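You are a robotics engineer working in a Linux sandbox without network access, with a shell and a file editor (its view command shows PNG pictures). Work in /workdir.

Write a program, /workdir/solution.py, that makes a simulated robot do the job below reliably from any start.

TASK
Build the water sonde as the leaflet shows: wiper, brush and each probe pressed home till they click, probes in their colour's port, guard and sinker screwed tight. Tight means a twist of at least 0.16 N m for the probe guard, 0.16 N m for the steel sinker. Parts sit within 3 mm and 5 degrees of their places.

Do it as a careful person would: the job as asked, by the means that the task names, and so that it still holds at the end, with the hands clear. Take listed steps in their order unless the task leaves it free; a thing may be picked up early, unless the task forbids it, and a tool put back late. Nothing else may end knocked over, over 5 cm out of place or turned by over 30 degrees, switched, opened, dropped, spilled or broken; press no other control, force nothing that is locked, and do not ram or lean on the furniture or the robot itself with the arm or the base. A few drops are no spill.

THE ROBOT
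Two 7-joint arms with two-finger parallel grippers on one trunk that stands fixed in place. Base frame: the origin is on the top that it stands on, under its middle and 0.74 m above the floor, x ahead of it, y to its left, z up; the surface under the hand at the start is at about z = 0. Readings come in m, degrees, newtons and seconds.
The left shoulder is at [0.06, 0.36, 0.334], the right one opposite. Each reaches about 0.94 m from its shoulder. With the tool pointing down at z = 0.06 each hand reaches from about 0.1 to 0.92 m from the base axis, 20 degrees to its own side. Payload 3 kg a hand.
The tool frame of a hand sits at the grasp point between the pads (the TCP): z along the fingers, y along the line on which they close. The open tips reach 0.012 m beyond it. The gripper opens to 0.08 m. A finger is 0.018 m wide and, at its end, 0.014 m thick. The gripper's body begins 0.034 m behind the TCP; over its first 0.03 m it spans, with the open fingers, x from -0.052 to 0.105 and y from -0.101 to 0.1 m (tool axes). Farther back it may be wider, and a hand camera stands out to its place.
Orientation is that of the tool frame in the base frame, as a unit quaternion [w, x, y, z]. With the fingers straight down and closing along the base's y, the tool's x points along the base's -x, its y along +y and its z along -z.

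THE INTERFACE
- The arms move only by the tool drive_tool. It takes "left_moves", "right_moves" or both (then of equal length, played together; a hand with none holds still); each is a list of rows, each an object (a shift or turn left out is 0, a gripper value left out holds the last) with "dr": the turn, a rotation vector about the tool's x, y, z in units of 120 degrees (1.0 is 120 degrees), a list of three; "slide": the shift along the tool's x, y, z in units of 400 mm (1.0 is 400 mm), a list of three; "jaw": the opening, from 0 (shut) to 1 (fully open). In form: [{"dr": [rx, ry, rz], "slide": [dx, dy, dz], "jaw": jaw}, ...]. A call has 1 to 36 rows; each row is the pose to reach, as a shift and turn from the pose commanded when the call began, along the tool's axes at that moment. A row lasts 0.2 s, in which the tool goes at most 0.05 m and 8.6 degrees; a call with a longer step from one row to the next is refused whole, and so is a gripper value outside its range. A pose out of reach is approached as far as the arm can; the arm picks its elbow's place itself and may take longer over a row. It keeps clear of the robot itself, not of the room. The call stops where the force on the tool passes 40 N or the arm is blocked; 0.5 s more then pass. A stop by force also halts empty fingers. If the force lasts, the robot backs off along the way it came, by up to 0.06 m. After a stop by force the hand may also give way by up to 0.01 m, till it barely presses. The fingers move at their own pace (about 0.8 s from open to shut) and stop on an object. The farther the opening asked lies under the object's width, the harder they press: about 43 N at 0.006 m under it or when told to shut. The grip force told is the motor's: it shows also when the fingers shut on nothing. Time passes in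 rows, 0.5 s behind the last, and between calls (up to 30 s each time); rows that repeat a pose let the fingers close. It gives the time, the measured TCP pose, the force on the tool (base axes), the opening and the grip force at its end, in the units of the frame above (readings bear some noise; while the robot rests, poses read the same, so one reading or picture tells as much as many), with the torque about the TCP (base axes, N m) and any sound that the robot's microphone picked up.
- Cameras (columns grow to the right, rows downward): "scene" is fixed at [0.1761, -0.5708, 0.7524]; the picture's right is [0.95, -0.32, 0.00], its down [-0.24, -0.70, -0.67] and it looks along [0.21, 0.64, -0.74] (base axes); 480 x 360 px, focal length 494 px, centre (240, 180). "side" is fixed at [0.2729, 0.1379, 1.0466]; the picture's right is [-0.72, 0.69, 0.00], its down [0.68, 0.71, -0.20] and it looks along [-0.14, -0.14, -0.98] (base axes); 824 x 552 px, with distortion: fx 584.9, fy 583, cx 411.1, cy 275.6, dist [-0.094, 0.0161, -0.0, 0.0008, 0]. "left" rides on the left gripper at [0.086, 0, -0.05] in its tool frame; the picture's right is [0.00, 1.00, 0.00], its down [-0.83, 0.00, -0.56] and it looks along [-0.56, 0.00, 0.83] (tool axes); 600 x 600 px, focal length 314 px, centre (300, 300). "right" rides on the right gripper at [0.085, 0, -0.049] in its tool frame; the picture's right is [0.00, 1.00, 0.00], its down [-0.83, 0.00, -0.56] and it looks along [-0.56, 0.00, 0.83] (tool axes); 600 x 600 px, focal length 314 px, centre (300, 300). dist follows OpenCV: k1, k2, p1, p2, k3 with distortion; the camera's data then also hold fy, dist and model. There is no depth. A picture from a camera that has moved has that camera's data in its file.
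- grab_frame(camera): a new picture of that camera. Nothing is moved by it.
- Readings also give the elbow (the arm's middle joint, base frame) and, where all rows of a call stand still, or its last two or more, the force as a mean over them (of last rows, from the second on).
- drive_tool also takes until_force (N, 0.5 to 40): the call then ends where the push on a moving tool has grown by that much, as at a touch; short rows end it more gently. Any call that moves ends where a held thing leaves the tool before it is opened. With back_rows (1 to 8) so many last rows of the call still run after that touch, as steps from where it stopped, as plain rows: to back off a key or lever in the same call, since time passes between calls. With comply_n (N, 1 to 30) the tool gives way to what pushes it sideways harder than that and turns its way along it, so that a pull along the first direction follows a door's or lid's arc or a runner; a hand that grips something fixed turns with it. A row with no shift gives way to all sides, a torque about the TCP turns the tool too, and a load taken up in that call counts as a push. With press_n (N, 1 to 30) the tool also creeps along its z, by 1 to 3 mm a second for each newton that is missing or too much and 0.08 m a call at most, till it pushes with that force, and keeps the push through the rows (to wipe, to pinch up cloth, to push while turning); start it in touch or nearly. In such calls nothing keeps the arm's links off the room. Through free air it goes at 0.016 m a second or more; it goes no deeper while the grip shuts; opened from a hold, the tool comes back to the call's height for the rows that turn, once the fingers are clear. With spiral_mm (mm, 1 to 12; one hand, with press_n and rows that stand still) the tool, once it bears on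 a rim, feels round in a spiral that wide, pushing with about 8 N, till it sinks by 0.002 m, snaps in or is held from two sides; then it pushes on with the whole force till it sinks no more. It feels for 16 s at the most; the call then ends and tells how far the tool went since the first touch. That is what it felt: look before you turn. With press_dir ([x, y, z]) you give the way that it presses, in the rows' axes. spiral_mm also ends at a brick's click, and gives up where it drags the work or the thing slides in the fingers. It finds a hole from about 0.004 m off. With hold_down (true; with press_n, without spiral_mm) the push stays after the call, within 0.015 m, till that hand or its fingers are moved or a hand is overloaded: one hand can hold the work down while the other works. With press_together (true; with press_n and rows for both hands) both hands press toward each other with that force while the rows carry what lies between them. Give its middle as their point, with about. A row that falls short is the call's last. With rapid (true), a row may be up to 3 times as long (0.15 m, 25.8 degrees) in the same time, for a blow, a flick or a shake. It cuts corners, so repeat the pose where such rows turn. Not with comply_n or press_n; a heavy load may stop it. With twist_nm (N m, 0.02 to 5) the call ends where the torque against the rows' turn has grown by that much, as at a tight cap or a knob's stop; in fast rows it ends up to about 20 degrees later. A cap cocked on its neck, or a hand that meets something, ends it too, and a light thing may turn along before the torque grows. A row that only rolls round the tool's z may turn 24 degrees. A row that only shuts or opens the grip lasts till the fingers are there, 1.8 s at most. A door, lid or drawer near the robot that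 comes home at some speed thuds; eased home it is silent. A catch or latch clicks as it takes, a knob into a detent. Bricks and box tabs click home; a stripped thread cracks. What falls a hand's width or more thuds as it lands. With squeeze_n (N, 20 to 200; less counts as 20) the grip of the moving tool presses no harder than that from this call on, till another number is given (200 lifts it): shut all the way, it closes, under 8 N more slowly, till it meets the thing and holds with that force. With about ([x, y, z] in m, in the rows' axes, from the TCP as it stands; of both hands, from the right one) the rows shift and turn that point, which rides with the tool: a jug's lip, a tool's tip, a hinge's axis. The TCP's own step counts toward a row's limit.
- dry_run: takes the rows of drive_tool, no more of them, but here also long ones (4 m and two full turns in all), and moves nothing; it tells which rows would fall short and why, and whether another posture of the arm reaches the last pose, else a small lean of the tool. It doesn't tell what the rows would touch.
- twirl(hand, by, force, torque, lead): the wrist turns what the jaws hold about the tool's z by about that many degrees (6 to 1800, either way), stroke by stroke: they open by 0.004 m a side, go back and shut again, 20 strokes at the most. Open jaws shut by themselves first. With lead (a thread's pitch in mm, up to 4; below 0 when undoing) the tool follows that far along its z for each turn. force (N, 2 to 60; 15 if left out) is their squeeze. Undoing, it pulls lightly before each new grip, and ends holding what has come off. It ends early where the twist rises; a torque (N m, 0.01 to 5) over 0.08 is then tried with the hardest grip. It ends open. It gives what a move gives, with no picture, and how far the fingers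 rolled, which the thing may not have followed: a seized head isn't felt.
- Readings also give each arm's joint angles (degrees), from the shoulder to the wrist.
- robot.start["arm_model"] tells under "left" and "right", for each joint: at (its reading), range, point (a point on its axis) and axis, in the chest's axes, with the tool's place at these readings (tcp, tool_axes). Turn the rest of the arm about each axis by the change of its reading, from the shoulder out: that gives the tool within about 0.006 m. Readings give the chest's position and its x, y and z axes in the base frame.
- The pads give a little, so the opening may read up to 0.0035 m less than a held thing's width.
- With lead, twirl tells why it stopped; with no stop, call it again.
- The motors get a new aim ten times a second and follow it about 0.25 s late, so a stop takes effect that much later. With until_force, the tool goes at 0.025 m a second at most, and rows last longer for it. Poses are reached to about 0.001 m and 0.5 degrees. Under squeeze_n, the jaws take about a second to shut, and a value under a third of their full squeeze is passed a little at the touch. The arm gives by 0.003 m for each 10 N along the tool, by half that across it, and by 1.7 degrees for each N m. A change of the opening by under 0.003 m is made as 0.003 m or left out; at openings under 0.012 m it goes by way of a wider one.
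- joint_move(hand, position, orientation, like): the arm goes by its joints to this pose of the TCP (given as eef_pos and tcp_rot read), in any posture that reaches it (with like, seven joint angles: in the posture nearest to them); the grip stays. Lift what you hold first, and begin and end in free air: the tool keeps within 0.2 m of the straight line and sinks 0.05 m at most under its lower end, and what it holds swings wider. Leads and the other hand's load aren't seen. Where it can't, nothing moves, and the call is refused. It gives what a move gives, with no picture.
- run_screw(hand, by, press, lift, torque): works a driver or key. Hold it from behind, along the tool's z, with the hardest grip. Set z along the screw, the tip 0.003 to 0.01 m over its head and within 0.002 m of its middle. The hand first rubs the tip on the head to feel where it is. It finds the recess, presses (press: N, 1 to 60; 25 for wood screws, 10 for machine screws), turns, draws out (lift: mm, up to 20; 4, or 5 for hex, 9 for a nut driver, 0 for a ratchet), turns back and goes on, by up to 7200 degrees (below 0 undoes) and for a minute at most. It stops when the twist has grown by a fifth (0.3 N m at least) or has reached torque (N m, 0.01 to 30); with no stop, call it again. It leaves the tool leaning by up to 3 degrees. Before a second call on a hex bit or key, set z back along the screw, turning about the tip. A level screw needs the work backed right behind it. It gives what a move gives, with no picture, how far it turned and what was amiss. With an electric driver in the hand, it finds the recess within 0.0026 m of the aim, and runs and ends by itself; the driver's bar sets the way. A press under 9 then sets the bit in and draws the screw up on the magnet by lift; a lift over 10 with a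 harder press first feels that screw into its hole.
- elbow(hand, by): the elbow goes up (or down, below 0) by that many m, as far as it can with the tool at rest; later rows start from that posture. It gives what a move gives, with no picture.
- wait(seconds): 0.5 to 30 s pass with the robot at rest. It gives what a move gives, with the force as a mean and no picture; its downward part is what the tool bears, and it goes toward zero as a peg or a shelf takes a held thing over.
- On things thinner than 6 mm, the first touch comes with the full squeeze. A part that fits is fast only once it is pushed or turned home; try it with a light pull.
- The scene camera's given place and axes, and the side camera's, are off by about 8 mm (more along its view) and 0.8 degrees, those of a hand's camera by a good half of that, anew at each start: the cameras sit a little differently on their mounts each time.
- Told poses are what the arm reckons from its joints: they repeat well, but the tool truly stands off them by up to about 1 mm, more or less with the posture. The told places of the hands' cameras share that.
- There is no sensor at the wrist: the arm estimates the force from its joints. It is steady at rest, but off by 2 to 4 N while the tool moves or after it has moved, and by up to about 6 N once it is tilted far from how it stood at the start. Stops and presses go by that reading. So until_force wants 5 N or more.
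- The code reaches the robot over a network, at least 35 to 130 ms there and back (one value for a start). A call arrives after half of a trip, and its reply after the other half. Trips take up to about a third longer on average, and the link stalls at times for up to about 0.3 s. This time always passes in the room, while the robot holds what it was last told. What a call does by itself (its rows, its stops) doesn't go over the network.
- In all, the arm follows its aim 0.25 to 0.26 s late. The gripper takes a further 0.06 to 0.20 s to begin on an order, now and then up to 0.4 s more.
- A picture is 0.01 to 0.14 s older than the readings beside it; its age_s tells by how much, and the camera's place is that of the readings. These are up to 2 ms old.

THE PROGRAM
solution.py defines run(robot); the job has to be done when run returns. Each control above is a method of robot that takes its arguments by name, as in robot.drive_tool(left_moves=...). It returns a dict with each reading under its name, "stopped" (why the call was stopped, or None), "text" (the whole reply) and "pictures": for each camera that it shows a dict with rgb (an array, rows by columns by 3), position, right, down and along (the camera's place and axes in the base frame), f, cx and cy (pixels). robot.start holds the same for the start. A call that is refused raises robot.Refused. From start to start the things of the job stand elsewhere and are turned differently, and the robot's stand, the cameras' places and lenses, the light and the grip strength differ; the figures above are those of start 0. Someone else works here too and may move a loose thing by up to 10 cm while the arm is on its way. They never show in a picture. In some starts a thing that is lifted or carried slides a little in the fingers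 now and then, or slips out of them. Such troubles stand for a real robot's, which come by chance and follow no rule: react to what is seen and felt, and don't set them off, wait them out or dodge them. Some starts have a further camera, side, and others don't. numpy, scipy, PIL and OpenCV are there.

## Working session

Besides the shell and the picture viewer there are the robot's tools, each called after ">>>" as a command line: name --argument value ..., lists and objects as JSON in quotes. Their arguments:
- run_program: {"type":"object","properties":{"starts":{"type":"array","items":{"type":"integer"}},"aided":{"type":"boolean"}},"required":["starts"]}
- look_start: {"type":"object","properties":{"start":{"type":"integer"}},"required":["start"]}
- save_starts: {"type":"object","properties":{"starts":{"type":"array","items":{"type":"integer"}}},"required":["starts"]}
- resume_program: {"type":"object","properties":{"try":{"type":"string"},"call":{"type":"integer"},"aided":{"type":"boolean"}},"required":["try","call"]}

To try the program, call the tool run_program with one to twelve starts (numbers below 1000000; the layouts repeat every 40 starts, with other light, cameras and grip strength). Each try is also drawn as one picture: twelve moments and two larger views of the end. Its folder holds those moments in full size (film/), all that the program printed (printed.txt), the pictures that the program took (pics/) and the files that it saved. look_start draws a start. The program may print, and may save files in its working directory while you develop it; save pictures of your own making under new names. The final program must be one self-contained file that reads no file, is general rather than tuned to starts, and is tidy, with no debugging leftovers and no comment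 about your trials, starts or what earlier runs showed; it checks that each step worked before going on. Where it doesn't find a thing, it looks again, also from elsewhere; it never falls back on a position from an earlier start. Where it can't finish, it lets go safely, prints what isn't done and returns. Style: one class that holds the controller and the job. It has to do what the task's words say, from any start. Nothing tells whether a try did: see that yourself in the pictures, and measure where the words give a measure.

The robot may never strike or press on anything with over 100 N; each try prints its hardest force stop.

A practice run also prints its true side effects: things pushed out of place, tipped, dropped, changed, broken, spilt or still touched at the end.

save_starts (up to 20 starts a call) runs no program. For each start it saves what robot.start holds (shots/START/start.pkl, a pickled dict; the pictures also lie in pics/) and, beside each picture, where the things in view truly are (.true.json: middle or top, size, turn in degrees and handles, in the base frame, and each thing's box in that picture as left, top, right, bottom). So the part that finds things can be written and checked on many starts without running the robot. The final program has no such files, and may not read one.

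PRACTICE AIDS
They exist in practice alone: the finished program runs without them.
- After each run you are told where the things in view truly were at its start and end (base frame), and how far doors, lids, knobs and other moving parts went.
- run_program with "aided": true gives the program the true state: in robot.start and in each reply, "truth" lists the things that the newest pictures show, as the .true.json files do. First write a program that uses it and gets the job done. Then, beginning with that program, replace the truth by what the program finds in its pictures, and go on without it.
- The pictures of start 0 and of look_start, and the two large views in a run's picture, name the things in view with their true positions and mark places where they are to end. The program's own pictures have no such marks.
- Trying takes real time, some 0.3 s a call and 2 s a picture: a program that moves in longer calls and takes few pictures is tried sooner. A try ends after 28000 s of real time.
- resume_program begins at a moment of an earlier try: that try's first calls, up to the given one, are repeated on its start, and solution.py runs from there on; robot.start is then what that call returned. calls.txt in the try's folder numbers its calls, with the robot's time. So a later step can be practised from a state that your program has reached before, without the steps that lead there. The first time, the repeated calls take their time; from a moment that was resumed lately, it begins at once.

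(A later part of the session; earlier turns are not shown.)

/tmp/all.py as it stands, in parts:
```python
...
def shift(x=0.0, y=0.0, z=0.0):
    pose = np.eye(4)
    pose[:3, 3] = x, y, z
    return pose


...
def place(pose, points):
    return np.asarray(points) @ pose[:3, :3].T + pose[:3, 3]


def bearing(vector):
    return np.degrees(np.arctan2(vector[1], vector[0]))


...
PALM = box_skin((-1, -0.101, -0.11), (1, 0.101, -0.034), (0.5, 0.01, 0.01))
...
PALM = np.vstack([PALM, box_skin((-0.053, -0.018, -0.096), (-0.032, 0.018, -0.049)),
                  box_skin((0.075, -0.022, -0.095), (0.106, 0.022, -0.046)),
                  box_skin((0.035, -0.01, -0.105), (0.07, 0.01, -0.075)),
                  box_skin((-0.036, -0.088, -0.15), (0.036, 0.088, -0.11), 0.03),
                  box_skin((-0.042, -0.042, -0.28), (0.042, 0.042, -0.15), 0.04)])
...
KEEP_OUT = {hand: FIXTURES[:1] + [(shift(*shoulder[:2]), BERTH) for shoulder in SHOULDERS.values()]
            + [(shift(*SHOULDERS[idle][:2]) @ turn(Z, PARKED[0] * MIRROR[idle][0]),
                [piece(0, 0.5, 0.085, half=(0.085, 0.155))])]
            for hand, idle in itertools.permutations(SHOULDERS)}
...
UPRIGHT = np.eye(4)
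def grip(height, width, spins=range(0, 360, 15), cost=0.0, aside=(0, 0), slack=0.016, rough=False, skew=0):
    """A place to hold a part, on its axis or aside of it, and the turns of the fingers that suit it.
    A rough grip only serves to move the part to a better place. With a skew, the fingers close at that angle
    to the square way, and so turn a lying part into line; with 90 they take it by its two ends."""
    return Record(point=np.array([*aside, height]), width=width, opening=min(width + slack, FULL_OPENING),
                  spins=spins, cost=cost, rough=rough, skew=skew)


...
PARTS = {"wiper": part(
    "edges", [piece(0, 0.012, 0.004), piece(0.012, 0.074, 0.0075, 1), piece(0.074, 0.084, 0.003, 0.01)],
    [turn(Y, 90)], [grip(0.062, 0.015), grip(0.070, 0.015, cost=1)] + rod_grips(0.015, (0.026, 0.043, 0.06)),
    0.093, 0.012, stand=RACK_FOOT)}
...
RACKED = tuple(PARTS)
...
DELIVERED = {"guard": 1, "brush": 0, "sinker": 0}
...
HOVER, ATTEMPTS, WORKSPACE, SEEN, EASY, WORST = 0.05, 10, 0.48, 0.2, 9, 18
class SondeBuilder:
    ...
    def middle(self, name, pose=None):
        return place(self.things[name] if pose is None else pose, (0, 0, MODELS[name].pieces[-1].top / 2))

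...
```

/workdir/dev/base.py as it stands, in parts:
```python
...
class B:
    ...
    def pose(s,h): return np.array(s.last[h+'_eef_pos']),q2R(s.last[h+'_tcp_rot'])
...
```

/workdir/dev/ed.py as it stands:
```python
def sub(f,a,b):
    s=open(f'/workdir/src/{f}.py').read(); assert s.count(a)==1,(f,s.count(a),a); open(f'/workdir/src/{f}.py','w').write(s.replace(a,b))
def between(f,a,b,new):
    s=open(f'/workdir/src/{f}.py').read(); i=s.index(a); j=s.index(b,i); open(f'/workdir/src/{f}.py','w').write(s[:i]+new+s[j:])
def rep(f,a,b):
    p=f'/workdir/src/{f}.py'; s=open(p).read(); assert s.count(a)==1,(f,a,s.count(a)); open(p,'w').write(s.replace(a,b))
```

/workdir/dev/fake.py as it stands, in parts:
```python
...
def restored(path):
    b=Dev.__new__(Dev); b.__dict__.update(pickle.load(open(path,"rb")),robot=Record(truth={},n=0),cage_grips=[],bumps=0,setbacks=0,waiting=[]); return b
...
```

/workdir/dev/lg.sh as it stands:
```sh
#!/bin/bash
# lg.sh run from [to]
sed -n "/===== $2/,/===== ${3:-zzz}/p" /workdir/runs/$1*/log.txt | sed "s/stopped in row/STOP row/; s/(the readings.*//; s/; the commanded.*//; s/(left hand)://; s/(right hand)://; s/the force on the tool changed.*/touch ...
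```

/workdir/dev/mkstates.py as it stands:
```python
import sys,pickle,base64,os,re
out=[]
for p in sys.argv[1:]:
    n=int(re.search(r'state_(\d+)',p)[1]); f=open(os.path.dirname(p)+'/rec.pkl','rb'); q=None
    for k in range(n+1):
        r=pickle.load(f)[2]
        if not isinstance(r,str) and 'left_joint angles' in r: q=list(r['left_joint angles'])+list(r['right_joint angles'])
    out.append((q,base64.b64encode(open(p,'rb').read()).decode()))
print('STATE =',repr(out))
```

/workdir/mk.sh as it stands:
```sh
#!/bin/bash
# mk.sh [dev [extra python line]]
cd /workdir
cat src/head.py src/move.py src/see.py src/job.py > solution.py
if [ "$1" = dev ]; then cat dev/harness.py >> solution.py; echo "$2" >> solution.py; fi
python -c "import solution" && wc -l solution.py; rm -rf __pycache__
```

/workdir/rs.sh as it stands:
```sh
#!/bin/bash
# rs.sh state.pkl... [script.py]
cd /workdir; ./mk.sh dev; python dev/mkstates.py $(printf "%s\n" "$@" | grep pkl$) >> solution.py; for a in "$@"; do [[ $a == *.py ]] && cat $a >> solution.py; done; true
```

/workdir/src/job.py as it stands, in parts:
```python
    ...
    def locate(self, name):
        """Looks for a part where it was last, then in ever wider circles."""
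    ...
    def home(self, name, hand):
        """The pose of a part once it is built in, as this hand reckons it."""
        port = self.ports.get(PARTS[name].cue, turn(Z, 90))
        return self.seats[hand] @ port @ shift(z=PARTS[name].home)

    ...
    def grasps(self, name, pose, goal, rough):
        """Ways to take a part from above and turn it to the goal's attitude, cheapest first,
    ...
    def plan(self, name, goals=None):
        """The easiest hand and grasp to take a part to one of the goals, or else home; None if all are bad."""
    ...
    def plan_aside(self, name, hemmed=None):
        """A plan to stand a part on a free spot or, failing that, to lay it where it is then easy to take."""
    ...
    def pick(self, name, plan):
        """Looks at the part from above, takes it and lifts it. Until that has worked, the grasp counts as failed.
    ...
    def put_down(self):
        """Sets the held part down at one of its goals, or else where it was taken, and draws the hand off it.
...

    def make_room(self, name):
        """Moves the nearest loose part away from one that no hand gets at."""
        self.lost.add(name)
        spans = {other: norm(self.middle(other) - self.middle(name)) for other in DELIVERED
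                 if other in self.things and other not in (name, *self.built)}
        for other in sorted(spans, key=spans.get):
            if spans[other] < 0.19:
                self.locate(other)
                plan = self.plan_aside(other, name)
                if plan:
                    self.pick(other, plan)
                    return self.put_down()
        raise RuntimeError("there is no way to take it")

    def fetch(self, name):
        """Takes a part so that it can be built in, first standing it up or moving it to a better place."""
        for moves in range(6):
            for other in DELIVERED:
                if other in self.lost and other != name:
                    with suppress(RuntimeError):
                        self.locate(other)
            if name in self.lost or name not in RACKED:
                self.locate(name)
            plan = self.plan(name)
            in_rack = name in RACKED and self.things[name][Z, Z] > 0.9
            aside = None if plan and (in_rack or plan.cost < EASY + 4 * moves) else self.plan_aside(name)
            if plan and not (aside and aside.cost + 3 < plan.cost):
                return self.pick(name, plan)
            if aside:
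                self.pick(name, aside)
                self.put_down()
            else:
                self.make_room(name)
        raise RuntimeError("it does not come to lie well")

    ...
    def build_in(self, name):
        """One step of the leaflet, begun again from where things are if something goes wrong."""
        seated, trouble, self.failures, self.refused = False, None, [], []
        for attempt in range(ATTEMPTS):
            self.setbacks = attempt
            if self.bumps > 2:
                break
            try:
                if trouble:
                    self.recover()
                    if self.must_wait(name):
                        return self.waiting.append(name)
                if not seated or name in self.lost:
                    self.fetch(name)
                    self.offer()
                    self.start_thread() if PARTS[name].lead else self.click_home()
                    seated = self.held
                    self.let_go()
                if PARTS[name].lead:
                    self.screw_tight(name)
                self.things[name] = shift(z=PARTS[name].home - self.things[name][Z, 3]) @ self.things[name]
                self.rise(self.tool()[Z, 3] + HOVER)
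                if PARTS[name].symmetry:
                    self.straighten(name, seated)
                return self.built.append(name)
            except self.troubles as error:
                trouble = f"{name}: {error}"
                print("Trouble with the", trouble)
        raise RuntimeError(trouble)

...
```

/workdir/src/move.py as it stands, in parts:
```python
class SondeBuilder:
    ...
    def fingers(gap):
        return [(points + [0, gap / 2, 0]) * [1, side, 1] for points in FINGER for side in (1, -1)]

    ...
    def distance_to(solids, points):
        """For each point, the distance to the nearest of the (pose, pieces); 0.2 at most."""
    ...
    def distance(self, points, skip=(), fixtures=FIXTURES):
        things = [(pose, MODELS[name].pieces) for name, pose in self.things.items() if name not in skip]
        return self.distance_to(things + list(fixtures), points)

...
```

```bash
cd /workdir; W=170 dev/lg.sh 054_start321 sinker | grep -v "^held\|^find" | head -70; for r in 04 05; do cat runs/${r}*/printed.txt | grep "Trouble" | sort | uniq -c | sort -rn | head -30; echo; done
```

```text
===== sinker after call 291
  #293 t482.2 r 22  p[0.3401 -0.1636 0.3297] F[-1 -1 -0] Tz-0.09 g0.0799 q[16 -28 19 143 4 79 -20]
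  #294 t483.2 r 2  p[0.3404 -0.1633 0.3297] F[-1 -1 0] Tz-0.09 g0.0799 q[16 -28 19 143 4 79 -20]
  #297 t485.4 r 7  p[0.2196 -0.0481 0.3294] F[-2 1 1] Tz-0.15 g0.0799 q[26 -28 32 140 15 82 -2]
note sinker [ 0.2479 -0.1328  0.    ] err[-0.1 0.2 0.0] yaw 0.0 true 33.0 tilt 0
plan sinker 0 left tilt 0 w 0.042 skew 0 cost 3.7 5.5s
  #299 t492.6 r 3  p[0.2226 -0.0483 0.4507] F[-1 -1 -1] Tz-0.19 g0.0799 q[24 -30 29 124 13 100 -3]
  #300 t495.8 r JM  p[0.4130 -0.6779 0.4678] F[-0 0 0] Tz0.00 g0.0799 q[32 -38 -56 115 -31 86 -2]
  #301 t496.6 l 1  p[0.4133 0.6775 0.4499] F[-0 0 1] Tz0.06 g0.0799 q[32 -37 -57 118 -31 84 -2]
  #302 t500.1 l JM  p[0.2492 -0.0892 0.4496] F[1 0 0] Tz-0.07 g0.0799 q[78 -14 -10 116 -3 77 114]
  #304 t503.6 l 13  p[0.2471 -0.1325 0.0668] F[0 -0 0] Tz0.04 g0.058 q[82 25 -11 131 11 25 106]
hover sinker #305 r0.41 d [ 1.  -1.6  0. ] err[0.9 -1.3 0.0] yaw 0.0 true 33.0 tilt 0
  #306 t505.5 l 6 {uf: 8} p[0.2495 -0.1346 0.0458] F[1 -0 2] Tz0.04 g0.058 q[80 28 -10 130 12 23 105]
  #307 t507.7 l 8 {uf: 8} p[0.2484 -0.1345 0.0156] F[-0 -1 0] Tz0.10 g0.058 q[79 32 -8 129 14 20 104]
  #308 t509.4 l 1  p[0.2482 -0.1343 0.0155] F[-1 -1 0] Tz0.14 g0.041 q[79 32 -8 129 14 20 104]
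  #309 t510.3 l 2  p[0.2483 -0.1345 0.0658] F[-0 -1 -2] Tz0.04 g0.041 q[82 25 -11 131 11 25 106]
  #311 t512.9 l 22  p[0.2485 -0.1342 0.2313] F[0 1 0] Tz0.06 g0.0 q[84 4 -14 129 1 46 113] heard: thud STOP row 5  the held thing left the tool
RECOVER
note sinker [ 0.2489 -0.1338  0.2158] err[62.8 -43.8 215.8] yaw 0.0 true 36.0 tilt 0
  #312 t514.3 l 1  p[0.2483 -0.1341 0.2311] F[-0 -0 0] Tz0.08 g0.0498 q[84 4 -14 129 1 46 113]
  #313 t515.5 l 3  p[0.2485 -0.1337 0.3316] F[0 -1 0] Tz-0.05 g0.0498 q[82 -3 -13 122 -1 61 115]
  #315 t520.4 l 19  p[0.2200 -0.1661 0.3292] F[0 1 1] Tz0.11 g0.0799 q[78 9 -6 106 2 79 3]
  #318 t522.4 l 6  p[0.3327 -0.1018 0.3309] F[0 0 0] Tz-0.04 g0.0799 q[70 4 -10 112 -1 74 -9]
note sinker [ 0.1869 -0.0912  0.    ] err[0.9 -1.2 0.0] yaw 0.0 true 36.0 tilt 0
  #321 t533.2 l 22  p[0.2558 -0.0977 0.2179] F[1 -0 0] Tz0.12 g0.0799 q[70 2 -2 133 -8 48 -149]
  #322 t536.4 l 13  p[0.1872 -0.0856 0.0782] F[0 1 1] Tz-0.03 g0.0799 q[77 16 -3 144 1 21 -206]
  #325 t542.0 l 22  p[0.1808 -0.0926 0.0787] F[2 0 2] Tz0.05 g0.0799 q[76 16 -1 143 0 21 -105]
  #328 t546.9 l 19  p[0.1870 -0.0968 0.0779] F[0 -0 1] Tz0.04 g0.0799 q[77 17 -2 142 2 22 -27]
hover sinker #323 r0.57 d [-0.1  0.2  0. ] err[0.8 -1.0 0.0] yaw 0.0 true 36.0 tilt 0
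note sinker [ 0.1868 -0.091   0.    ] err[0.8 -1.0 0.0] yaw 0.0 true 36.0 tilt 0
plan sinker 0 left tilt 12 w 0.042 skew 0 cost 3.8 10.2s
  #331 t562.9 l 22  p[0.1813 -0.0903 0.1843] F[-1 0 0] Tz0.05 g0.058 q[70 3 6 137 -5 48 -154]
  #332 t565.7 l 11  p[0.1868 -0.0905 0.0660] F[-1 0 2] Tz0.07 g0.058 q[74 20 1 135 -11 35 -200]
hover sinker #333 r0.39 d [0.  0.2 0. ] err[0.8 -0.8 0.0] yaw 0.0 true 36.0 tilt 0
  #334 t567.6 l 6 {uf: 8} p[0.1876 -0.0909 0.0462] F[-0 0 2] Tz0.06 g0.058 q[74 23 1 135 -12 33 -199]
  #335 t569.8 l 8 {uf: 8} p[0.1860 -0.0905 0.0166] F[-0 -0 2] Tz0.05 g0.058 q[74 28 1 134 -13 30 -198]
  #336 t571.3 l 1  p[0.1862 -0.0905 0.0165] F[-0 0 2] Tz-0.03 g0.0414 q[75 28 -0 134 -12 30 -199]
  #337 t572.5 l 2  p[0.1869 -0.0908 0.0669] F[0 1 1] Tz0.02 g0.016 q[74 20 2 135 -11 35 -200] STOP row 2  the held thing left the tool
RECOVER
note sinker [ 0.1869 -0.0909  0.0504] err[-8.1 -10.9 50.4] yaw -0.2 true 84.0 tilt 0
  #338 t573.9 l 1  p[0.1869 -0.0907 0.0666] F[0 1 1] Tz0.02 g0.0498 q[74 20 2 135 -11 35 -200]
  #339 t575.1 l 3  p[0.1867 -0.0908 0.1676] F[-1 0 -1] Tz-0.06 g0.0498 q[71 6 5 136 -8 49 -203]
  #341 t580.5 l 22  p[0.2153 -0.1159 0.2857] F[1 2 -1] Tz0.04 g0.0799 q[70 3 2 120 -2 72 -53]
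  #342 t582.9 l 9  p[0.2194 -0.1156 0.3298] F[1 1 -0] Tz0.05 g0.0799 q[69 2 3 114 -1 80 -2]
  #345 t584.7 l 5  p[0.2737 -0.0664 0.3296] F[-0 1 1] Tz0.02 g0.0799 q[65 -6 -1 124 -2 71 -10]
note sinker [ 0.1964 -0.0821  0.    ] err[1.4 -2.1 0.0] yaw 0.0 true 84.0 tilt 0
  #348 t594.6 l 20  p[0.1915 -0.0821 0.0780] F[0 2 1] Tz0.10 g0.0799 q[68 15 5 144 -4 20 -103]
  #351 t600.2 l 22  p[0.1980 -0.0802 0.1969] F[-0 0 -0] Tz0.03 g0.0799 q[59 -2 13 144 1 38 26]
  #352 t603.4 l 13  p[0.2013 -0.0793 0.0795] F[-1 1 2] Tz0.31 g0.0799 q[63 15 8 144 -6 21 96]
  #355 t609.0 l 22  p[0.1961 -0.0872 0.1965] F[0 -0 0] Tz0.06 g0.0799 q[62 -2 11 143 0 38 -28]
  #356 t610.2 l 3  p[0.1960 -0.0872 0.0783] F[0 -0 0] Tz0.05 g0.0799 q[66 16 7 143 -6 21 -23]
hover sinker #349 r0.54 d [-0.5  0.6  0. ] err[1.0 -1.4 0.0] yaw 0.0 true 84.0 tilt 0
note sinker [ 0.196  -0.0814  0.    ] err[1.0 -1.4 0.0] yaw 0.0 true 84.0 tilt 0
plan sinker 0 left tilt -12 w 0.042 skew 0 cost 4.1 9.1s
  #359 t623.4 l 11  p[0.1955 -0.0815 0.0713] F[0 -0 1] Tz0.00 g0.058 q[64 19 9 136 -11 37 -8]
hover sinker #360 r0.54 d [0.3 0.2 0. ] err[1.3 -1.2 0.0] yaw 0.0 true 84.0 tilt 0
  #361 t625.3 l 6 {uf: 8} p[0.1967 -0.0809 0.0512] F[-0 0 1] Tz0.09 g0.058 q[65 22 8 136 -12 34 -7]
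  #362 t627.5 l 8 {uf: 8} p[0.1966 -0.0817 0.0209] F[-0 -0 1] Tz0.03 g0.058 q[67 27 6 134 -12 31 -7]
  #363 t629.2 l 1  p[0.1966 -0.0817 0.0210] F[0 -1 2] Tz0.05 g0.0412 q[67 27 6 134 -12 31 -7]
  #364 t630.1 l 2  p[0.1962 -0.0808 0.0714] F[1 -1 -4] Tz0.11 g0.0412 q[65 19 8 136 -10 37 -8]
  #366 t632.4 l 16  p[0.1962 -0.0820 0.2065] F[1 0 -0] Tz-0.02 g0.0 q[63 2 11 135 -4 55 -13] STOP row 4  the held thing left the tool
RECOVER
note sinker [ 0.1963 -0.0816  0.1855] err[24.2 -30.6 185.5] yaw -0.3 true 85.0 tilt 0
  #367 t633.6 l 1  p[0.1964 -0.0816 0.2060] F[1 0 1] Tz-0.07 g0.0498 q[63 2 11 135 -5 55 -13]
  #368 t634.8 l 3  p[0.1959 -0.0820 0.3071] F[1 2 -0] Tz-0.02 g0.0498 q[62 -7 11 128 -2 70 -16]
  #369 t636.1 l 4  p[0.2511 -0.0713 0.4500] F[-1 -0 1] Tz0.03 g0.0498 q[58 -9 9 110 -3 90 -23]
  #370 t638.5 l JM  p[0.2382 -0.0555 0.4494] F[-1 -0 1] Tz-0.03 g0.0498 q[5 -18 54 109 10 96 -17]
  #372 t641.0 l 7  p[0.2197 -0.1087 0.3306] F[0 1 1] Tz-0.02 g0.0798 q[6 1 66 116 -2 80 -0]
  #374 t642.6 l 4  p[0.2378 -0.0551 0.4495] F[-1 -2 0] Tz-0.02 g0.0798 q[4 -18 55 109 10 96 -17]
  #375 t644.8 l JM  p[0.2750 -0.0404 0.4498] F[-1 0 -1] Tz0.06 g0.0798 q[56 -13 6 114 -0 89 -11]
      9 Trouble with the yellow probe: there is no way to take it
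      9 Trouble with the blue probe: there is no way to take it
      6 Trouble with the red probe: there is no way to take it
      5 Trouble with the brush: there is no way to take it
      4 Trouble with the red probe: it slipped out of the fingers
      4 Trouble with the guard: it slipped out of the fingers
      4 Trouble with the brush: it slipped out of the fingers
      3 Trouble with the guard: the fingers missed it
      3 Trouble with the brush: the fingers missed it
      2 Trouble with the yellow probe: it slipped out of the fingers
      2 Trouble with the red probe: it did not click home
      2 Trouble with the green probe: it slipped out of the fingers
      2 Trouble with the brush: the hand met something on its way down
      2 Trouble with the brush: it is not where it was
      1 Trouble with the sinker: it slipped out of the fingers
      1 Trouble with the red probe: it is not where it was
      1 Trouble with the purple probe: it slipped out of the fingers
      1 Trouble with the purple probe: it is not where it was
      1 Trouble with the purple probe: it did not find its seat
      1 Trouble with the guard: a pose is out of reach
      1 Trouble with the blue probe: it did not find its seat
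      1 Trouble with the blue probe: it did not click home

     10 Trouble with the sinker: there is no way to take it
     10 Trouble with the guard: there is no way to take it
      8 Trouble with the sinker: it slipped out of the fingers
      4 Trouble with the guard: it slipped out of the fingers
      3 Trouble with the blue probe: it slipped out of the fingers
      2 Trouble with the sinker: it is not where it was
      2 Trouble with the guard: the fingers missed it
      2 Trouble with the green probe: it slipped out of the fingers
      1 Trouble with the yellow probe: it slipped out of the fingers
      1 Trouble with the purple probe: it slipped out of the fingers
      1 Trouble with the blue probe: a pose is out of reach
```

```bash
cd /workdir; for d in runs/0[345]*_start*; do n=$(grep -c "slipped" $d/printed.txt); if [ "$n" -gt 0 ]; then echo "$(basename $d): $(grep slipped $d/printed.txt | sed 's/Trouble with the //; s/: it slipped.*//' | tr '\n' ',')"; fi; done; ls -d runs/0[345]*_start* | wc -l
```

```text
032_start100: purple probe,
032_start106: red probe,
032_start111: guard,guard,
034_start122: guard,
036_start106: red probe,
037_start200: wiper,wiper,wiper,blue probe,
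037_start203: green probe,
037_start204: brush,
037_start205: red probe,green probe,
037_start211: purple probe,purple probe,
038_start204: brush,
038_start211: guard,
041_start211: red probe,
042_start211: red probe,brush,brush,
044_start215: yellow probe,
044_start219: red probe,guard,
044_start233: green probe,
044_start237: sinker,
045_start215: purple probe,
048_start261: yellow probe,brush,brush,
048_start263: red probe,green probe,
048_start265: guard,
048_start270: guard,
048_start271: guard,
053_start276: guard,
053_start278: blue probe,guard,
053_start282: yellow probe,green probe,
053_start284: green probe,
053_start295: sinker,
054_start320: blue probe,sinker,
054_start321: sinker,sinker,sinker,
054_start323: purple probe,sinker,sinker,sinker,
054_start325: blue probe,guard,guard,
105
```

```bash
cd /workdir; cat dev/pl.py; cat dev/fake.py | head -80; W=170 dev/lg.sh 054_start326 sinker | grep -v "^held" | head -40; ls runs/054_start326
```

```text
from fake import *
L=pickle.load(open('layouts.pkl','rb'))
def setup(s):
    d=pickle.load(open(f'/workdir/shots/{s}/start.pkl','rb')); b=SondeBuilder(Record(start=d,Refused=Refused)); b.hand='right'
    c=L[s]['sonde']; c=(0.24,-0.04) if c[0]<0.26 else (0.29,round(c[1]*20)/20); S=shift(*c); b.things['sonde']=S
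    b.seats={h:S for h in SHOULDERS if norm(S[:2,3]-SHOULDERS[h][:2])<0.7}
    b.ports={k:turn(Z,a+180)@shift(-PORT_CIRCLE) for k,a in{'red':-108,'yellow':-36,'green':36,'blue':180,'purple':108}.items()}
    T={t['name']:t for t in L[s]['things'] if t['name']!='leaflet' or abs(t['centre'][1]-c[1])<0.3}
    w=T['wiper motor']; rack=shift(*w['centre'][:2])@turn(Z,w['yaw'])@shift(-0.05,0.025); b.things['rack']=rack
    for n,cell in zip(RACKED,((.05,-.025),(-.05,-.025),(.05,.025),(0,-.025),(0,.025),(-.05,.025))): b.things[n]=shift(*place(rack,(*cell,RACK_FOOT)))
    if 'leaflet' in T: t=T['leaflet']; b.things['easel']=shift(*t['centre'][:2])@turn(Z,t['yaw']+90)@shift(0.098)
    else: b.things['easel']=shift(0.70,c[1])
    b.things['leaflet']=b.things['easel']@shift(-0.195)@MODELS['leaflet'].rests[0]
    t=T['wiper brush']; b.things['brush']=shift(*t['centre'][:2])@turn(Z,t['yaw'])
    t=T['probe guard']; b.things['guard']=true_guard(dict(t,yaw=t['yaw']+7.6)); b.things['sinker']=shift(*T['steel sinker']['centre'][:2])
    return b
ROLL=0
def tag(p): return f"{p.hand[0]}{'w' if p.grasp.grip.width==0.068 else 'x' if p.grasp.grip.rough else ''}{f'[{p.grasp.grip.skew}]' if p.grasp.grip.skew else ''}{p.grasp.tilt or ''}{'~' if p.grasp.cost>p.grasp.grip.cost+abs(p.grasp.tilt)/12+0.5 else ''}:{p.cost:.0f}"
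def steps(b,n):
    txt=''
    for k in range(6):
        if n=='guard': b.cage_roll=lambda *a:ROLL; b.cage_grips=b.grips_on_cage([])
        p=b.plan(n)
        q=None if p and (n in RACKED and b.things[n][Z,Z]>.9 or p.cost<EASY+4*k) else b.plan_aside(n)
        if p and not(q and q.cost+3<p.cost): b.hand=p.hand; return txt+tag(p)
        m=n
        if not q:
            sp={o:norm(b.middle(o)-b.middle(n)) for o in DELIVERED if o not in (n,*b.built)}
            for m in sorted(sp,key=sp.get):
                if sp[m]<0.19:
                    if m=='guard': b.cage_roll=lambda *a:ROLL; b.cage_grips=b.grips_on_cage([])
                    q=b.plan_aside(m,n)
                    if q: txt+=f'({m})'; break
        if not q: return txt+'FAIL'
        b.hand=q.hand; g=b.best_goal(m,q.hand,q.grasp,q.goals)[1]; r=PARTS[m].rests[int(g[Z,Z]<.9)]
        b.things[m]=min((shift(*b.middle(m,g)[:2])@turn(Z,y)@r for y in range(0,360,5)),key=lambda p:norm((p-g)[:3,X if m=='brush' else Z])); txt+=tag(q)+f"{'S' if g[Z,Z]>.9 else 'L'}>"
    return txt+'LOOP'
def sim(s,names=PARTS):
    b=setup(s); out=[]; t0=time.time()
    for n in PARTS:
        txt=steps(b,n) if n in names else ''
        b.things[n]=b.home(n,b.hand); b.built.append(n); out.append(txt)
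    print(s,' '.join(out),f'{time.time()-t0:.0f}s',flush=True)
if __name__=='__main__':
    for s in map(int,sys.argv[1:]): sim(s,DELIVERED)
import sys,pickle,glob,time,json
src=''.join(open(f'/workdir/{f}.py').read() for f in('src/head','src/move','src/see','src/job','dev/harness'))
open('/tmp/all.py','w').write(src); exec(compile(src,'/tmp/all.py','exec'))
class Refused(Exception): pass
def records(run):
    out=[]; f=open(glob.glob(f'/workdir/runs/{run}*/rec.pkl')[0],'rb')
    while True:
        try: out.append(pickle.load(f))
        except EOFError: return out
def decode(reply): return dict(reply,pictures={c:dict(p,rgb=cv2.imdecode(p['rgb'],1)) for c,p in reply['pictures'].items()})
class Replay:
    """Plays back a recorded try; stops where the program leaves the record."""
    def __init__(s,run,upto=10**9):
        s.rec=records(run); s.start=decode(s.rec[0][2]); s.Refused=Refused; s.n=0; s.truth={}; s.upto=upto
    def __getattr__(s,name):
        def call(**kw):
            s.n+=1
            if s.n>=len(s.rec) or s.n>s.upto or s.rec[s.n][0]!=name: raise EOFError(s.n)
            r=s.rec[s.n][2]
            if isinstance(r,str): raise Refused(r)
            for t in r.get('truth') or []: s.truth[t['name']]=t
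            return decode(r)
        return call
def draw(b,view,items,s=2):
    im=np.clip(view.rgb[...,::-1]*170/np.median(view.light),0,255).astype(np.uint8); im[~view.clear]=im[~view.clear]*0.75; im=cv2.resize(im,None,fx=s,fy=s,interpolation=cv2.INTER_CUBIC)
    for n,p in items:
        if p is not None:
            for w,o in b.outlines(view,MODELS[n],p): cv2.polylines(im,[np.round(((o+.5)*s-.5)*16).astype(np.int32)],True,(0,255,255),1,cv2.LINE_AA,4)
    return np.ascontiguousarray(im[::-1,::-1])
def allviews(run,b=None):
    """Every picture of a try as a view, with the call number and the truth at that time."""
    rec=records(run); b=b or Dev(Record(start=decode(rec[0][2]),Refused=Refused,truth={},n=0)); last=rec[0][2]; V=[]
    for n,(name,kw,r) in enumerate(rec):
        if isinstance(r,str): continue
        if 'left_finger_gap' in r: last=r
        if name=='grab_frame':
            h=kw['camera']; v=b.make_view(decode(r)['pictures'][h],h,last[h+'_finger_gap']); v.n=n; v.truth={t['name']:t for t in r.get('truth') or []}; V.append(v)
    return b,V
def surveyed(run):
    """Replays the calibration of a try and returns the builder and all views."""
    class D(Dev):
        def find_leaflet(s,views): raise EOFError
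    global LOG
    LOG=open('/dev/null','w'); b=D(Replay(run))
    try: b.survey()
    except EOFError: pass
    b.__class__=Dev; LOG=None
    return allviews(run,b)
def true_guard(t): return shift(*t['centre'][:2],0.0425)@turn(Z,t['yaw']-90)@turn(Y,90)@shift(z=-0.0655)
def crop(b,v,im,point,half,size=300):
    c=b.project(v,np.array(point)); r=half*v.f/norm(b.camera(v)[:3,3]-point); s=im.shape[0]/600
    c=(599-c+.5)*s; k=size/(2*r*s); return cv2.warpAffine(im,np.array([[k,0,size/2-k*c[0]],[0,k,size/2-k*c[1]]]),(size,size),flags=cv2.INTER_CUBIC)
def restored(path):
    b=Dev.__new__(Dev); b.__dict__.update(pickle.load(open(path,"rb")),robot=Record(truth={},n=0),cage_grips=[],bumps=0,setbacks=0,waiting=[]); return b
def drops(run):
    """The practice drops of a try, each with its builder and views."""
    path=glob.glob(f'/workdir/runs/{run}*/drops.pkl')[0]; D=pickle.load(open(path,'rb')); rec=records(run); out=[]
    for d in D:
        b=Dev.__new__(Dev); b.__dict__.update(pickle.loads(d['state']),robot=Record(truth={TRUE[d['name']]:d['truth']},n=0),refused=[]); d=Record(**d); d.b=b; d.run=run
        def view(n):
            h=rec[n][1]['camera']; v=b.make_view(decode(rec[n][2])['pictures'][h],h,0.08); v.n=n; return v
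        d.far=[view(n) for n in d.far]; d.near=[view(n) for n in d.near]; d.c=np.array(d.truth['centre'])
        if d.c[2]>0: out.append(d)
    return out
===== sinker after call 272
  #274 t492.9 l 22  p[0.2213 -0.0436 0.3260] F[-1 -0 -1] Tz-0.05 g0.0801 q[33 -12 34 129 4 76 -22]
  #275 t494.1 l 3  p[0.2201 -0.0430 0.3303] F[-0 -0 -1] Tz-0.13 g0.0801 q[32 -12 35 128 4 78 -14]
  #278 t495.7 l 3  p[0.2240 -0.0071 0.3299] F[-0 0 0] Tz-0.13 g0.0801 q[34 -22 31 138 9 72 -21]
find sinker [276, 279] r0.69 err[0.6 -2.4 0.0] yaw 0.0 true 33.0 tilt 0
note sinker [ 0.1356 -0.0274  0.    ] err[0.6 -2.4 0.0] yaw 0.0 true 33.0 tilt 0
plan sinker 0 None 3.5s
plan sinker 2 None 5.3s
plan sinker 8 None 6.1s
RECOVER
  #280 t511.6 l 3  p[0.2237 -0.0068 0.4299] F[-1 2 -0] Tz-0.06 g0.0801 q[33 -26 28 125 8 87 -22]
  #282 t513.6 l 6  p[0.2199 -0.0451 0.3301] F[1 0 1] Tz0.13 g0.0801 q[33 -12 35 128 4 78 -14]
  #285 t515.2 l 3  p[0.2243 -0.0101 0.3298] F[-1 -0 0] Tz0.09 g0.0801 q[34 -22 31 137 8 72 -21]
find sinker [283, 286] r0.69 err[0.7 -2.2 0.0] yaw 0.0 true 33.0 tilt 0
note sinker [ 0.1357 -0.0272  0.    ] err[0.7 -2.2 0.0] yaw 0.0 true 33.0 tilt 0
plan sinker 0 None 8.7s
plan sinker 2 None 6.9s
plan sinker 8 None 5.9s
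RECOVER
  #287 t531.9 l 3  p[0.2237 -0.0096 0.4297] F[-1 -1 -1] Tz-0.04 g0.0801 q[34 -25 28 125 8 87 -22]
  #289 t534.1 l 6  p[0.2201 -0.0452 0.3301] F[-2 0 1] Tz-0.10 g0.0801 q[33 -12 34 128 3 78 -14]
  #292 t535.7 l 3  p[0.2243 -0.0095 0.3300] F[-0 -0 -1] Tz-0.01 g0.0801 q[34 -22 30 137 8 72 -21]
find sinker [290, 293] r0.70 err[0.5 -2.6 0.0] yaw 0.0 true 33.0 tilt 0
note sinker [ 0.1355 -0.0276  0.    ] err[0.5 -2.6 0.0] yaw 0.0 true 33.0 tilt 0
plan sinker 0 None 3.9s
plan sinker 2 None 5.0s
plan sinker 8 None 5.1s
RECOVER
  #294 t551.7 l 3  p[0.2249 -0.0095 0.4308] F[-0 0 1] Tz-0.11 g0.0801 q[34 -25 28 125 8 87 -22]
  #296 t553.7 l 6  p[0.2195 -0.0446 0.3293] F[-1 1 1] Tz0.05 g0.0801 q[34 -12 34 128 3 78 -14]
  #299 t555.3 l 3  p[0.2237 -0.0103 0.3303] F[0 0 -0] Tz-0.02 g0.0801 q[34 -22 30 137 8 72 -20]
find sinker [297, 300] r0.70 err[0.8 -2.3 0.0] yaw 0.0 true 33.0 tilt 0
note sinker [ 0.1358 -0.0273  0.    ] err[0.8 -2.3 0.0] yaw 0.0 true 33.0 tilt 0
plan sinker 0 None 3.5s
plan sinker 2 None 4.8s
plan sinker 8 None 4.8s
RECOVER
  #301 t571.1 l 3  p[0.2239 -0.0105 0.4299] F[0 -1 0] Tz-0.08 g0.0801 q[33 -25 29 125 8 87 -22]
  #303 t573.1 l 6  p[0.2196 -0.0447 0.3301] F[-2 -0 0] Tz-0.02 g0.0801 q[32 -12 36 128 4 78 -14]
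  #306 t574.7 l 3  p[0.2244 -0.0101 0.3296] F[0 -0 0] Tz-0.11 g0.0801 q[33 -22 32 137 9 72 -21]
calls.txt
film
film.png
log.txt
pics
printed.txt
rec.pkl
solution.py
state_104.pkl
state_120.pkl
state_136.pkl
state_152.pkl
state_175.pkl
state_272.pkl
state_54.pkl
state_69.pkl
state_86.pkl
```

View /workdir/runs/054_start326/film.png

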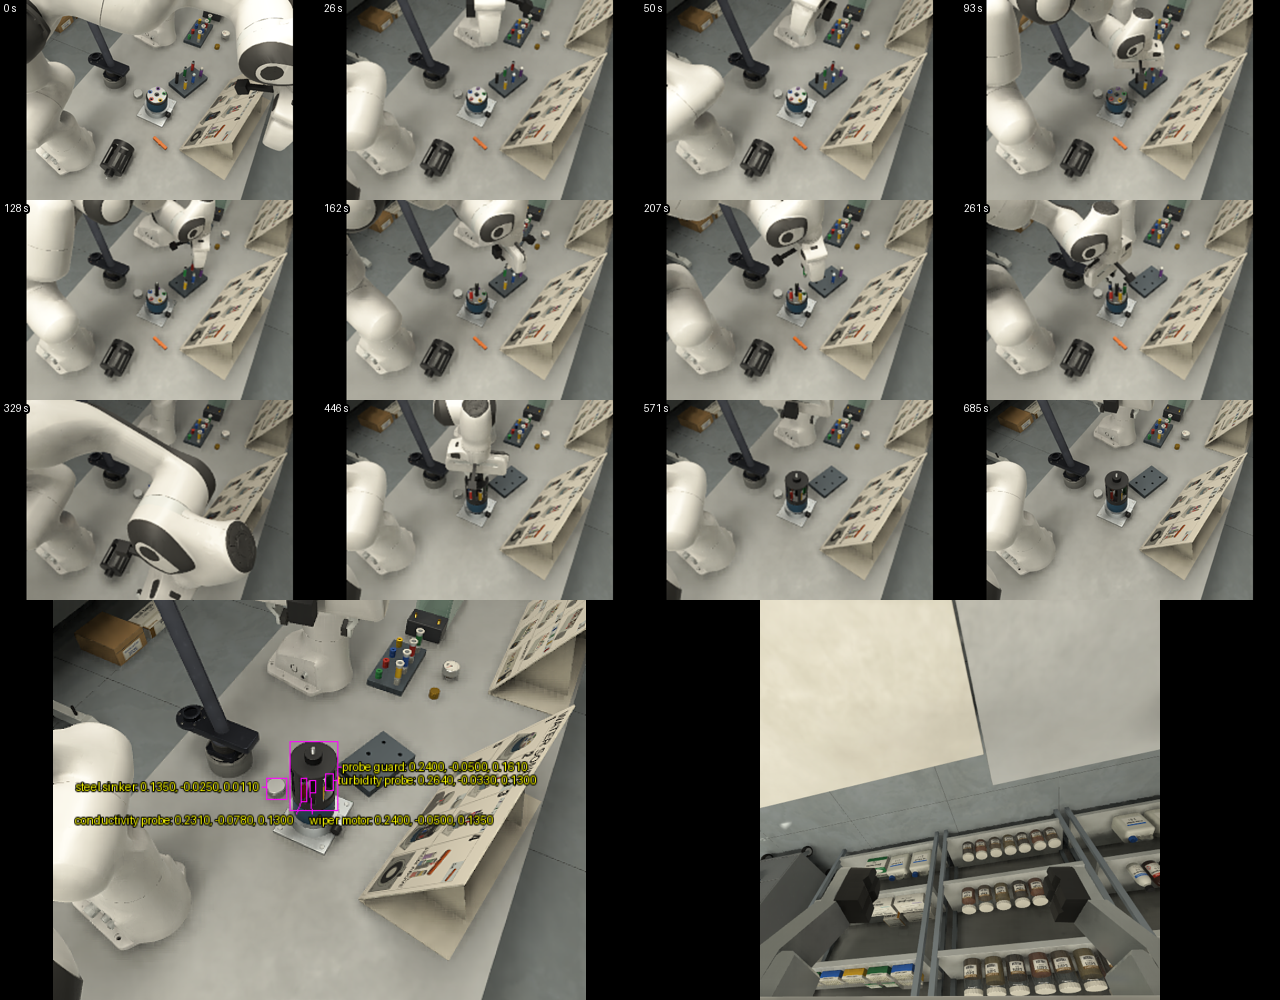

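```bash
cd /workdir; cat > /tmp/a1.py <<'E'
from fake import *
import glob
for st in (54,152,175,272):
    b=restored(f'/workdir/runs/054_start326/state_{st}.pkl'); b.failures=[]
    b.things['sinker']=shift(0.1356,-0.0274)
    print(st,b.built,{k:np.round(v[:3,3],3).tolist() for k,v in b.things.items() if k in('sonde','guard','brush','sinker','rack')}, list(b.seats))
    name='sinker'; pose=b.things[name]
    res=[]
    for g in b.grasps(name,pose,UPRIGHT,True):
        for hand in b.seats:
            tool=pose@g.approach
            pts=place(tool,np.vstack([PALM]+b.fingers(g.grip.opening)))
            r1=b.distance(pts,(name,),()).min(); r2=b.distance_to(KEEP_OUT[hand],pts).min()
            if min(r1,r2)>-1:
                res.append((min(r1,r2),r1,r2,hand,g.tilt,round(bearing(tool[:2,X])),g.grip.point[2],g.cost))
    res.sort(key=lambda r:-r[0])
    for r in res[:4]: print('  ',r)
    p=b.plan(name); print(' plan',p and (p.cost,p.hand,p.grasp.tilt)); p=b.plan_aside(name); print(' aside',p and (p.cost,p.hand,p.grasp.tilt,p.grasp.grip.point))
E
/tmp/py /tmp/a1.py
```

```text
54 [] {'sonde': [0.24, -0.049, 0.0], 'rack': [0.301, 0.136, 0.0], 'guard': [0.22, -0.267, 0.042], 'brush': [0.324, -0.186, 0.0], 'sinker': [0.136, -0.027, 0.0]} ['left', 'right']
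   (np.float64(0.0053816867468397585), np.float64(0.010776901620449829), np.float64(0.0053816867468397585), 'left', 0, 30, np.float64(0.022), np.float64(1.5))
   (np.float64(0.0053816867468397585), np.float64(0.010776901620449829), np.float64(0.0053816867468397585), 'right', 0, 30, np.float64(0.022), np.float64(1.5))
   (np.float64(0.005381686746839751), np.float64(0.013512408467665285), np.float64(0.005381686746839751), 'left', 0, -150, np.float64(0.022), np.float64(1.5))
   (np.float64(0.005381686746839751), np.float64(0.013512408467665285), np.float64(0.005381686746839751), 'right', 0, -150, np.float64(0.022), np.float64(1.5))
plan sinker 0 left tilt 0 w 0.042 skew 0 cost 4.3 2.6s
 plan (np.float64(4.313874360558258), 'left', 0)
plan sinker 2 right tilt 0 w 0.042 skew 0 cost 5.1 3.9s
 aside (np.float64(5.062611150770452), 'right', 0, array([0.   , 0.   , 0.007]))
152 ['wiper', 'red probe', 'yellow probe', 'green probe', 'blue probe', 'purple probe'] {'sonde': [0.24, -0.049, 0.0], 'rack': [0.301, 0.136, 0.0], 'guard': [0.22, -0.267, 0.042], 'brush': [0.324, -0.186, 0.0], 'sinker': [0.136, -0.027, 0.0]} ['left', 'right']
   (np.float64(0.0053816867468397585), np.float64(0.010776901620449829), np.float64(0.0053816867468397585), 'left', 0, 30, np.float64(0.022), np.float64(1.5))
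   (np.float64(0.0053816867468397585), np.float64(0.010776901620449829), np.float64(0.0053816867468397585), 'right', 0, 30, np.float64(0.022), np.float64(1.5))
   (np.float64(0.005381686746839751), np.float64(0.011074379286587277), np.float64(0.005381686746839751), 'left', 0, -150, np.float64(0.022), np.float64(1.5))
   (np.float64(0.005381686746839751), np.float64(0.011074379286587277), np.float64(0.005381686746839751), 'right', 0, -150, np.float64(0.022), np.float64(1.5))
plan sinker 0 left tilt 0 w 0.042 skew 0 cost 6.0 3.4s
 plan (np.float64(5.962246960052446), 'left', 0)
plan sinker 2 left tilt 0 w 0.042 skew 0 cost 6.8 5.0s
 aside (np.float64(6.841220551117573), 'left', 0, array([0.   , 0.   , 0.016]))
175 ['wiper', 'red probe', 'yellow probe', 'green probe', 'blue probe', 'purple probe', 'brush'] {'sonde': [0.24, -0.049, 0.0], 'rack': [0.301, 0.136, 0.0], 'guard': [0.22, -0.266, 0.042], 'sinker': [0.136, -0.027, 0.0], 'brush': [0.241, -0.049, 0.168]} ['left', 'right']
   (np.float64(0.0053816867468397585), np.float64(0.010776901620449829), np.float64(0.0053816867468397585), 'left', 0, 30, np.float64(0.022), np.float64(1.5))
   (np.float64(0.0053816867468397585), np.float64(0.010776901620449829), np.float64(0.0053816867468397585), 'right', 0, 30, np.float64(0.022), np.float64(1.5))
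   (np.float64(0.005381686746839751), np.float64(0.011074379286587277), np.float64(0.005381686746839751), 'left', 0, -150, np.float64(0.022), np.float64(1.5))
   (np.float64(0.005381686746839751), np.float64(0.011074379286587277), np.float64(0.005381686746839751), 'right', 0, -150, np.float64(0.022), np.float64(1.5))
plan sinker 0 left tilt 0 w 0.042 skew 0 cost 6.0 3.6s
 plan (np.float64(6.015719902606352), 'left', 0)
plan sinker 2 left tilt 0 w 0.042 skew 0 cost 6.7 5.1s
 aside (np.float64(6.705495094239884), 'left', 0, array([0.   , 0.   , 0.016]))
272 ['wiper', 'red probe', 'yellow probe', 'green probe', 'blue probe', 'purple probe', 'brush', 'guard'] {'sonde': [0.24, -0.049, 0.0], 'rack': [0.301, 0.136, 0.0], 'sinker': [0.136, -0.027, 0.0], 'brush': [0.241, -0.049, 0.168], 'guard': [0.238, -0.051, 0.096]} ['left', 'right']
   (np.float64(0.0004552375374465706), np.float64(0.0004552375374465706), np.float64(0.005381686746839751), 'left', 0, -150, np.float64(0.022), np.float64(1.5))
   (np.float64(0.0004552375374465706), np.float64(0.0004552375374465706), np.float64(0.005381686746839751), 'right', 0, -150, np.float64(0.022), np.float64(1.5))
   (np.float64(0.0004552375374465359), np.float64(0.0004552375374465359), np.float64(0.0053816867468397585), 'left', 0, 30, np.float64(0.022), np.float64(1.5))
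   (np.float64(0.0004552375374465359), np.float64(0.0004552375374465359), np.float64(0.0053816867468397585), 'right', 0, 30, np.float64(0.022), np.float64(1.5))
plan sinker 0 None 3.0s
 plan None
plan sinker 2 None 4.3s
plan sinker 8 None 4.3s
 aside None
```

```bash
cd /workdir; cp -r src /tmp/src_055pre; cat > /tmp/e1.py <<'E'
from ed import *
rep('job','''    def make_room(self, name):
        """Moves the nearest loose part away from one that no hand gets at."""
        self.lost.add(name)
        spans = {other: norm(self.middle(other) - self.middle(name)) for other in DELIVERED
                 if other in self.things and other not in (name, *self.built)}
        for other in sorted(spans, key=spans.get):
            if spans[other] < 0.19:
                self.locate(other)
                plan = self.plan_aside(other, name)
                if plan:
                    self.pick(other, plan)
                    return self.put_down()
        raise RuntimeError("there is no way to take it")
''','''    def move_aside(self, name, hemmed=None):
        """Moves a part to a free spot if there is a way to, and tells whether there was."""
        self.locate(name)
        plan = self.plan_aside(name, hemmed)
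        if plan:
            self.pick(name, plan)
            self.put_down()
        return bool(plan)

    def make_room(self, name):
        """Moves the nearest loose part away from one that no hand gets at."""
        self.lost.add(name)
        spans = {other: norm(self.middle(other) - self.middle(name)) for other in DELIVERED
                 if other in self.things and other not in (name, *self.built)}
        if not any(self.move_aside(other, name) for other in sorted(spans, key=spans.get) if spans[other] < 0.19):
            raise RuntimeError("there is no way to take it")

    def guard_would_hem_in(self, name):
        """Whether a part will be hard to take once the guard is on the sonde."""
        things = self.things
        self.things = dict(things, guard=self.home("guard", self.hand))
        plan = self.plan(name) or self.plan_aside(name)
        self.things = things
        return not plan or plan.cost > EASY + 3
''')
rep('job','''            if name in self.lost or name not in RACKED:
                self.locate(name)
            plan = self.plan(name)
''','''            if name == "guard" and not moves and "sinker" not in self.lost and self.guard_would_hem_in("sinker"):
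                self.move_aside("sinker")
            if name in self.lost or name not in RACKED:
                self.locate(name)
            plan = self.plan(name)
''')
rep('job','''                self.things[name] = shift(z=PARTS[name].home - self.things[name][Z, 3]) @ self.things[name]
''','''                self.things[name][:3, 3] = self.home(name, self.hand)[:3, 3]
''')
E
/tmp/py /tmp/e1.py && awk 'length>120' src/*.py; cat dev/harness.py | head -150
```

```text
# ======================================================================= development harness
import pickle, time, traceback
np.set_printoptions(precision=4, suppress=True, linewidth=220)
TRUE = {"wiper": "wiper motor", "red probe": "conductivity probe", "yellow probe": "oxygen probe", "green probe": "turbidity probe",
        "blue probe": "acidity probe", "purple probe": "nitrate probe", "brush": "wiper brush", "guard": "probe guard", "sinker": "steel sinker"}
LOG = None
def log(*a):
    if LOG: print(*a, file=LOG, flush=True)
    else: print(*a)

class Recorder:
    def __init__(s, robot):
        s.r, s.start, s.Refused, s.n, s.truth = robot, robot.start, robot.Refused, 0, {}
        s.f = open("rec.pkl", "wb"); s.save("start", {}, robot.start)
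    def save(s, name, kw, reply):
        reply = dict(reply)
        for t in reply.get("truth") or []: s.truth[t["name"]] = t
        reply["pictures"] = {c: dict(p, rgb=cv2.imencode(".png", p["rgb"])[1]) for c, p in (reply.get("pictures") or {}).items() if c in SHOULDERS}
        pickle.dump((name, kw, reply), s.f); s.f.flush()
    def __getattr__(s, name):
        def call(**kw):
            s.n += 1
            try: l = getattr(s.r, name)(**kw)
            except s.Refused as e:
                log(f"  #{s.n} {name} REFUSED {e}"); pickle.dump((name, kw, str(e)), s.f); raise
            s.save(name, kw, l)
            h = kw.get("hand") or ("left" if "left_moves" in kw else "right")
            if name in ("drive_tool", "joint_move", "elbow"):
                known = ("time", "left_", "right_", "chest", "left j", "right j", "stops so", "truth", "head pan")
                extra = [x[:200] for x in l["text"].split("\n") if not x.startswith(known)]
                opt = {k: v for k, v in kw.items() if not k.endswith("moves") and k not in ("press_dir", "hand", "position", "orientation", "like")}
                f = lambda k, d: " ".join(f"{v:.{d}f}" for v in l[h + k])
                log(f"  #{s.n} t{l['time']} {h[0]} {len(kw.get(h + '_moves', ''))or 'JM'} {opt or ''} p[{f('_eef_pos', 4)}] F[{f('_force', 0)}] Tz{l[h + '_wrist_torque'][2]:.2f} g{l[h + '_finger_gap']} q[{f('_joint angles', 0)}]", *extra)
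            elif name == "dry_run" and "short" in l["text"]: log(f"  #{s.n} dry", l["text"][:300])
            return l
        return call

class Dev(SondeBuilder):
    def err(s, name, pose):
        t = s.robot.truth.get(TRUE.get(name))
        if not t or pose is None: return ""
        e = (place(pose, (0, 0, PARTS[name].pieces[-1].top / 2)) - t["centre"]) * 1e3
        return f"err[{e[0]:.1f} {e[1]:.1f} {e[2]:.1f}] yaw {bearing(pose[:2, X] if pose[Z, Z] > .9 else pose[:2, Z]):.1f} true {t['yaw']} tilt {t['tilt']}"
    def look(s):
        v = super().look(); v.n = s.robot.n; return v
    def note(s, name, pose):
        super().note(name, pose); log("note", name, pose[:3, 3], s.err(name, pose))
    def fit(s, name, pose, views, reach, *a):
        r, p = super().fit(name, pose, views, reach, *a)
        if a or reach == 0.005 or reach == 0.004 and len(views) == 1 and name == 'brush': log("held" if a else "hover", name, f"#{views[0].n} r{r:.2f} d", (p - pose)[:3, 3].round(4) * 1e3, s.err(name, p))
        return r, p
    def find(s, name, views, *a):
        r, p = super().find(name, views, *a)
        if "ring" not in name: log("find", name, [v.n for v in views], f"r{r:.2f}", s.err(name, p))
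        return r, p
    def calibrate(s, rings):
        super().calibrate(rings); c = s.corrections[s.hand]; p = s.things["sonde"]
        log("calib", s.hand, c[:3, 3].round(4) * 1e3, spin_of(c).round(2), "sonde", p[:2, 3], round(bearing(p[:2, X]), 2), {k: round(bearing(v[:2, 3])) for k, v in s.ports.items()})
    def plan(s, name, goals=None):
        t = time.time(); p = super().plan(name, goals)
        log("plan", name, len(goals or ""), p and f"{p.hand} tilt {p.grasp.tilt} w {p.grasp.grip.width} skew {p.grasp.grip.skew} cost {p.cost:.1f}", f"{time.time() - t:.1f}s"); return p
    def recover(s):
        log("RECOVER"); super().recover()
    def build_in(s, name):
        if name in s.built: return
        log("=====", name, "after call", s.robot.n); pickle.dump(s.state(), open(f"state_{s.robot.n}.pkl", "wb")); super().build_in(name)
    def state(s):
        return {k: v for k, v in s.__dict__.items() if k not in ("robot", "reply", "troubles")}
    def survey(s):
        if STATE: return
        super().survey()
        if ONLY_SURVEY: print("lost", s.lost); raise RuntimeError("survey only")

ONLY_SURVEY, STATE, SCRIPT, DEBUG = False, None, None, False
def run(robot):
    global LOG
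    LOG = open("log.txt", "w")
    if STATE:
        import base64
        q = np.r_[robot.start["left_joint angles"], robot.start["right_joint angles"]]; state = min(STATE, key=lambda s: norm(q - s[0]))[1]
        b = Dev.__new__(Dev); b.__dict__.update(pickle.loads(base64.b64decode(state)), robot=Recorder(robot), reply=robot.start, troubles=(RuntimeError, ValueError, cv2.error, robot.Refused))
        b.__dict__.setdefault("failures", []); b.bumps = b.setbacks = 0; b.cage_grips = []; b.refused = []; b.__dict__.setdefault("waiting", []); b.__dict__.setdefault("rests", {n: [m.rests[DELIVERED.get(n, 0)]] for n, m in PARTS.items()})
    else: b = Dev(Recorder(robot))
    try: SCRIPT(b) if SCRIPT else b.work()
    except Exception: print(traceback.format_exc()[-900:])
    print("time", b.reply["time"])
```

```bash
cd /workdir; ./rs.sh runs/054_start326/state_175.pkl
```

```text
1617 solution.py
```

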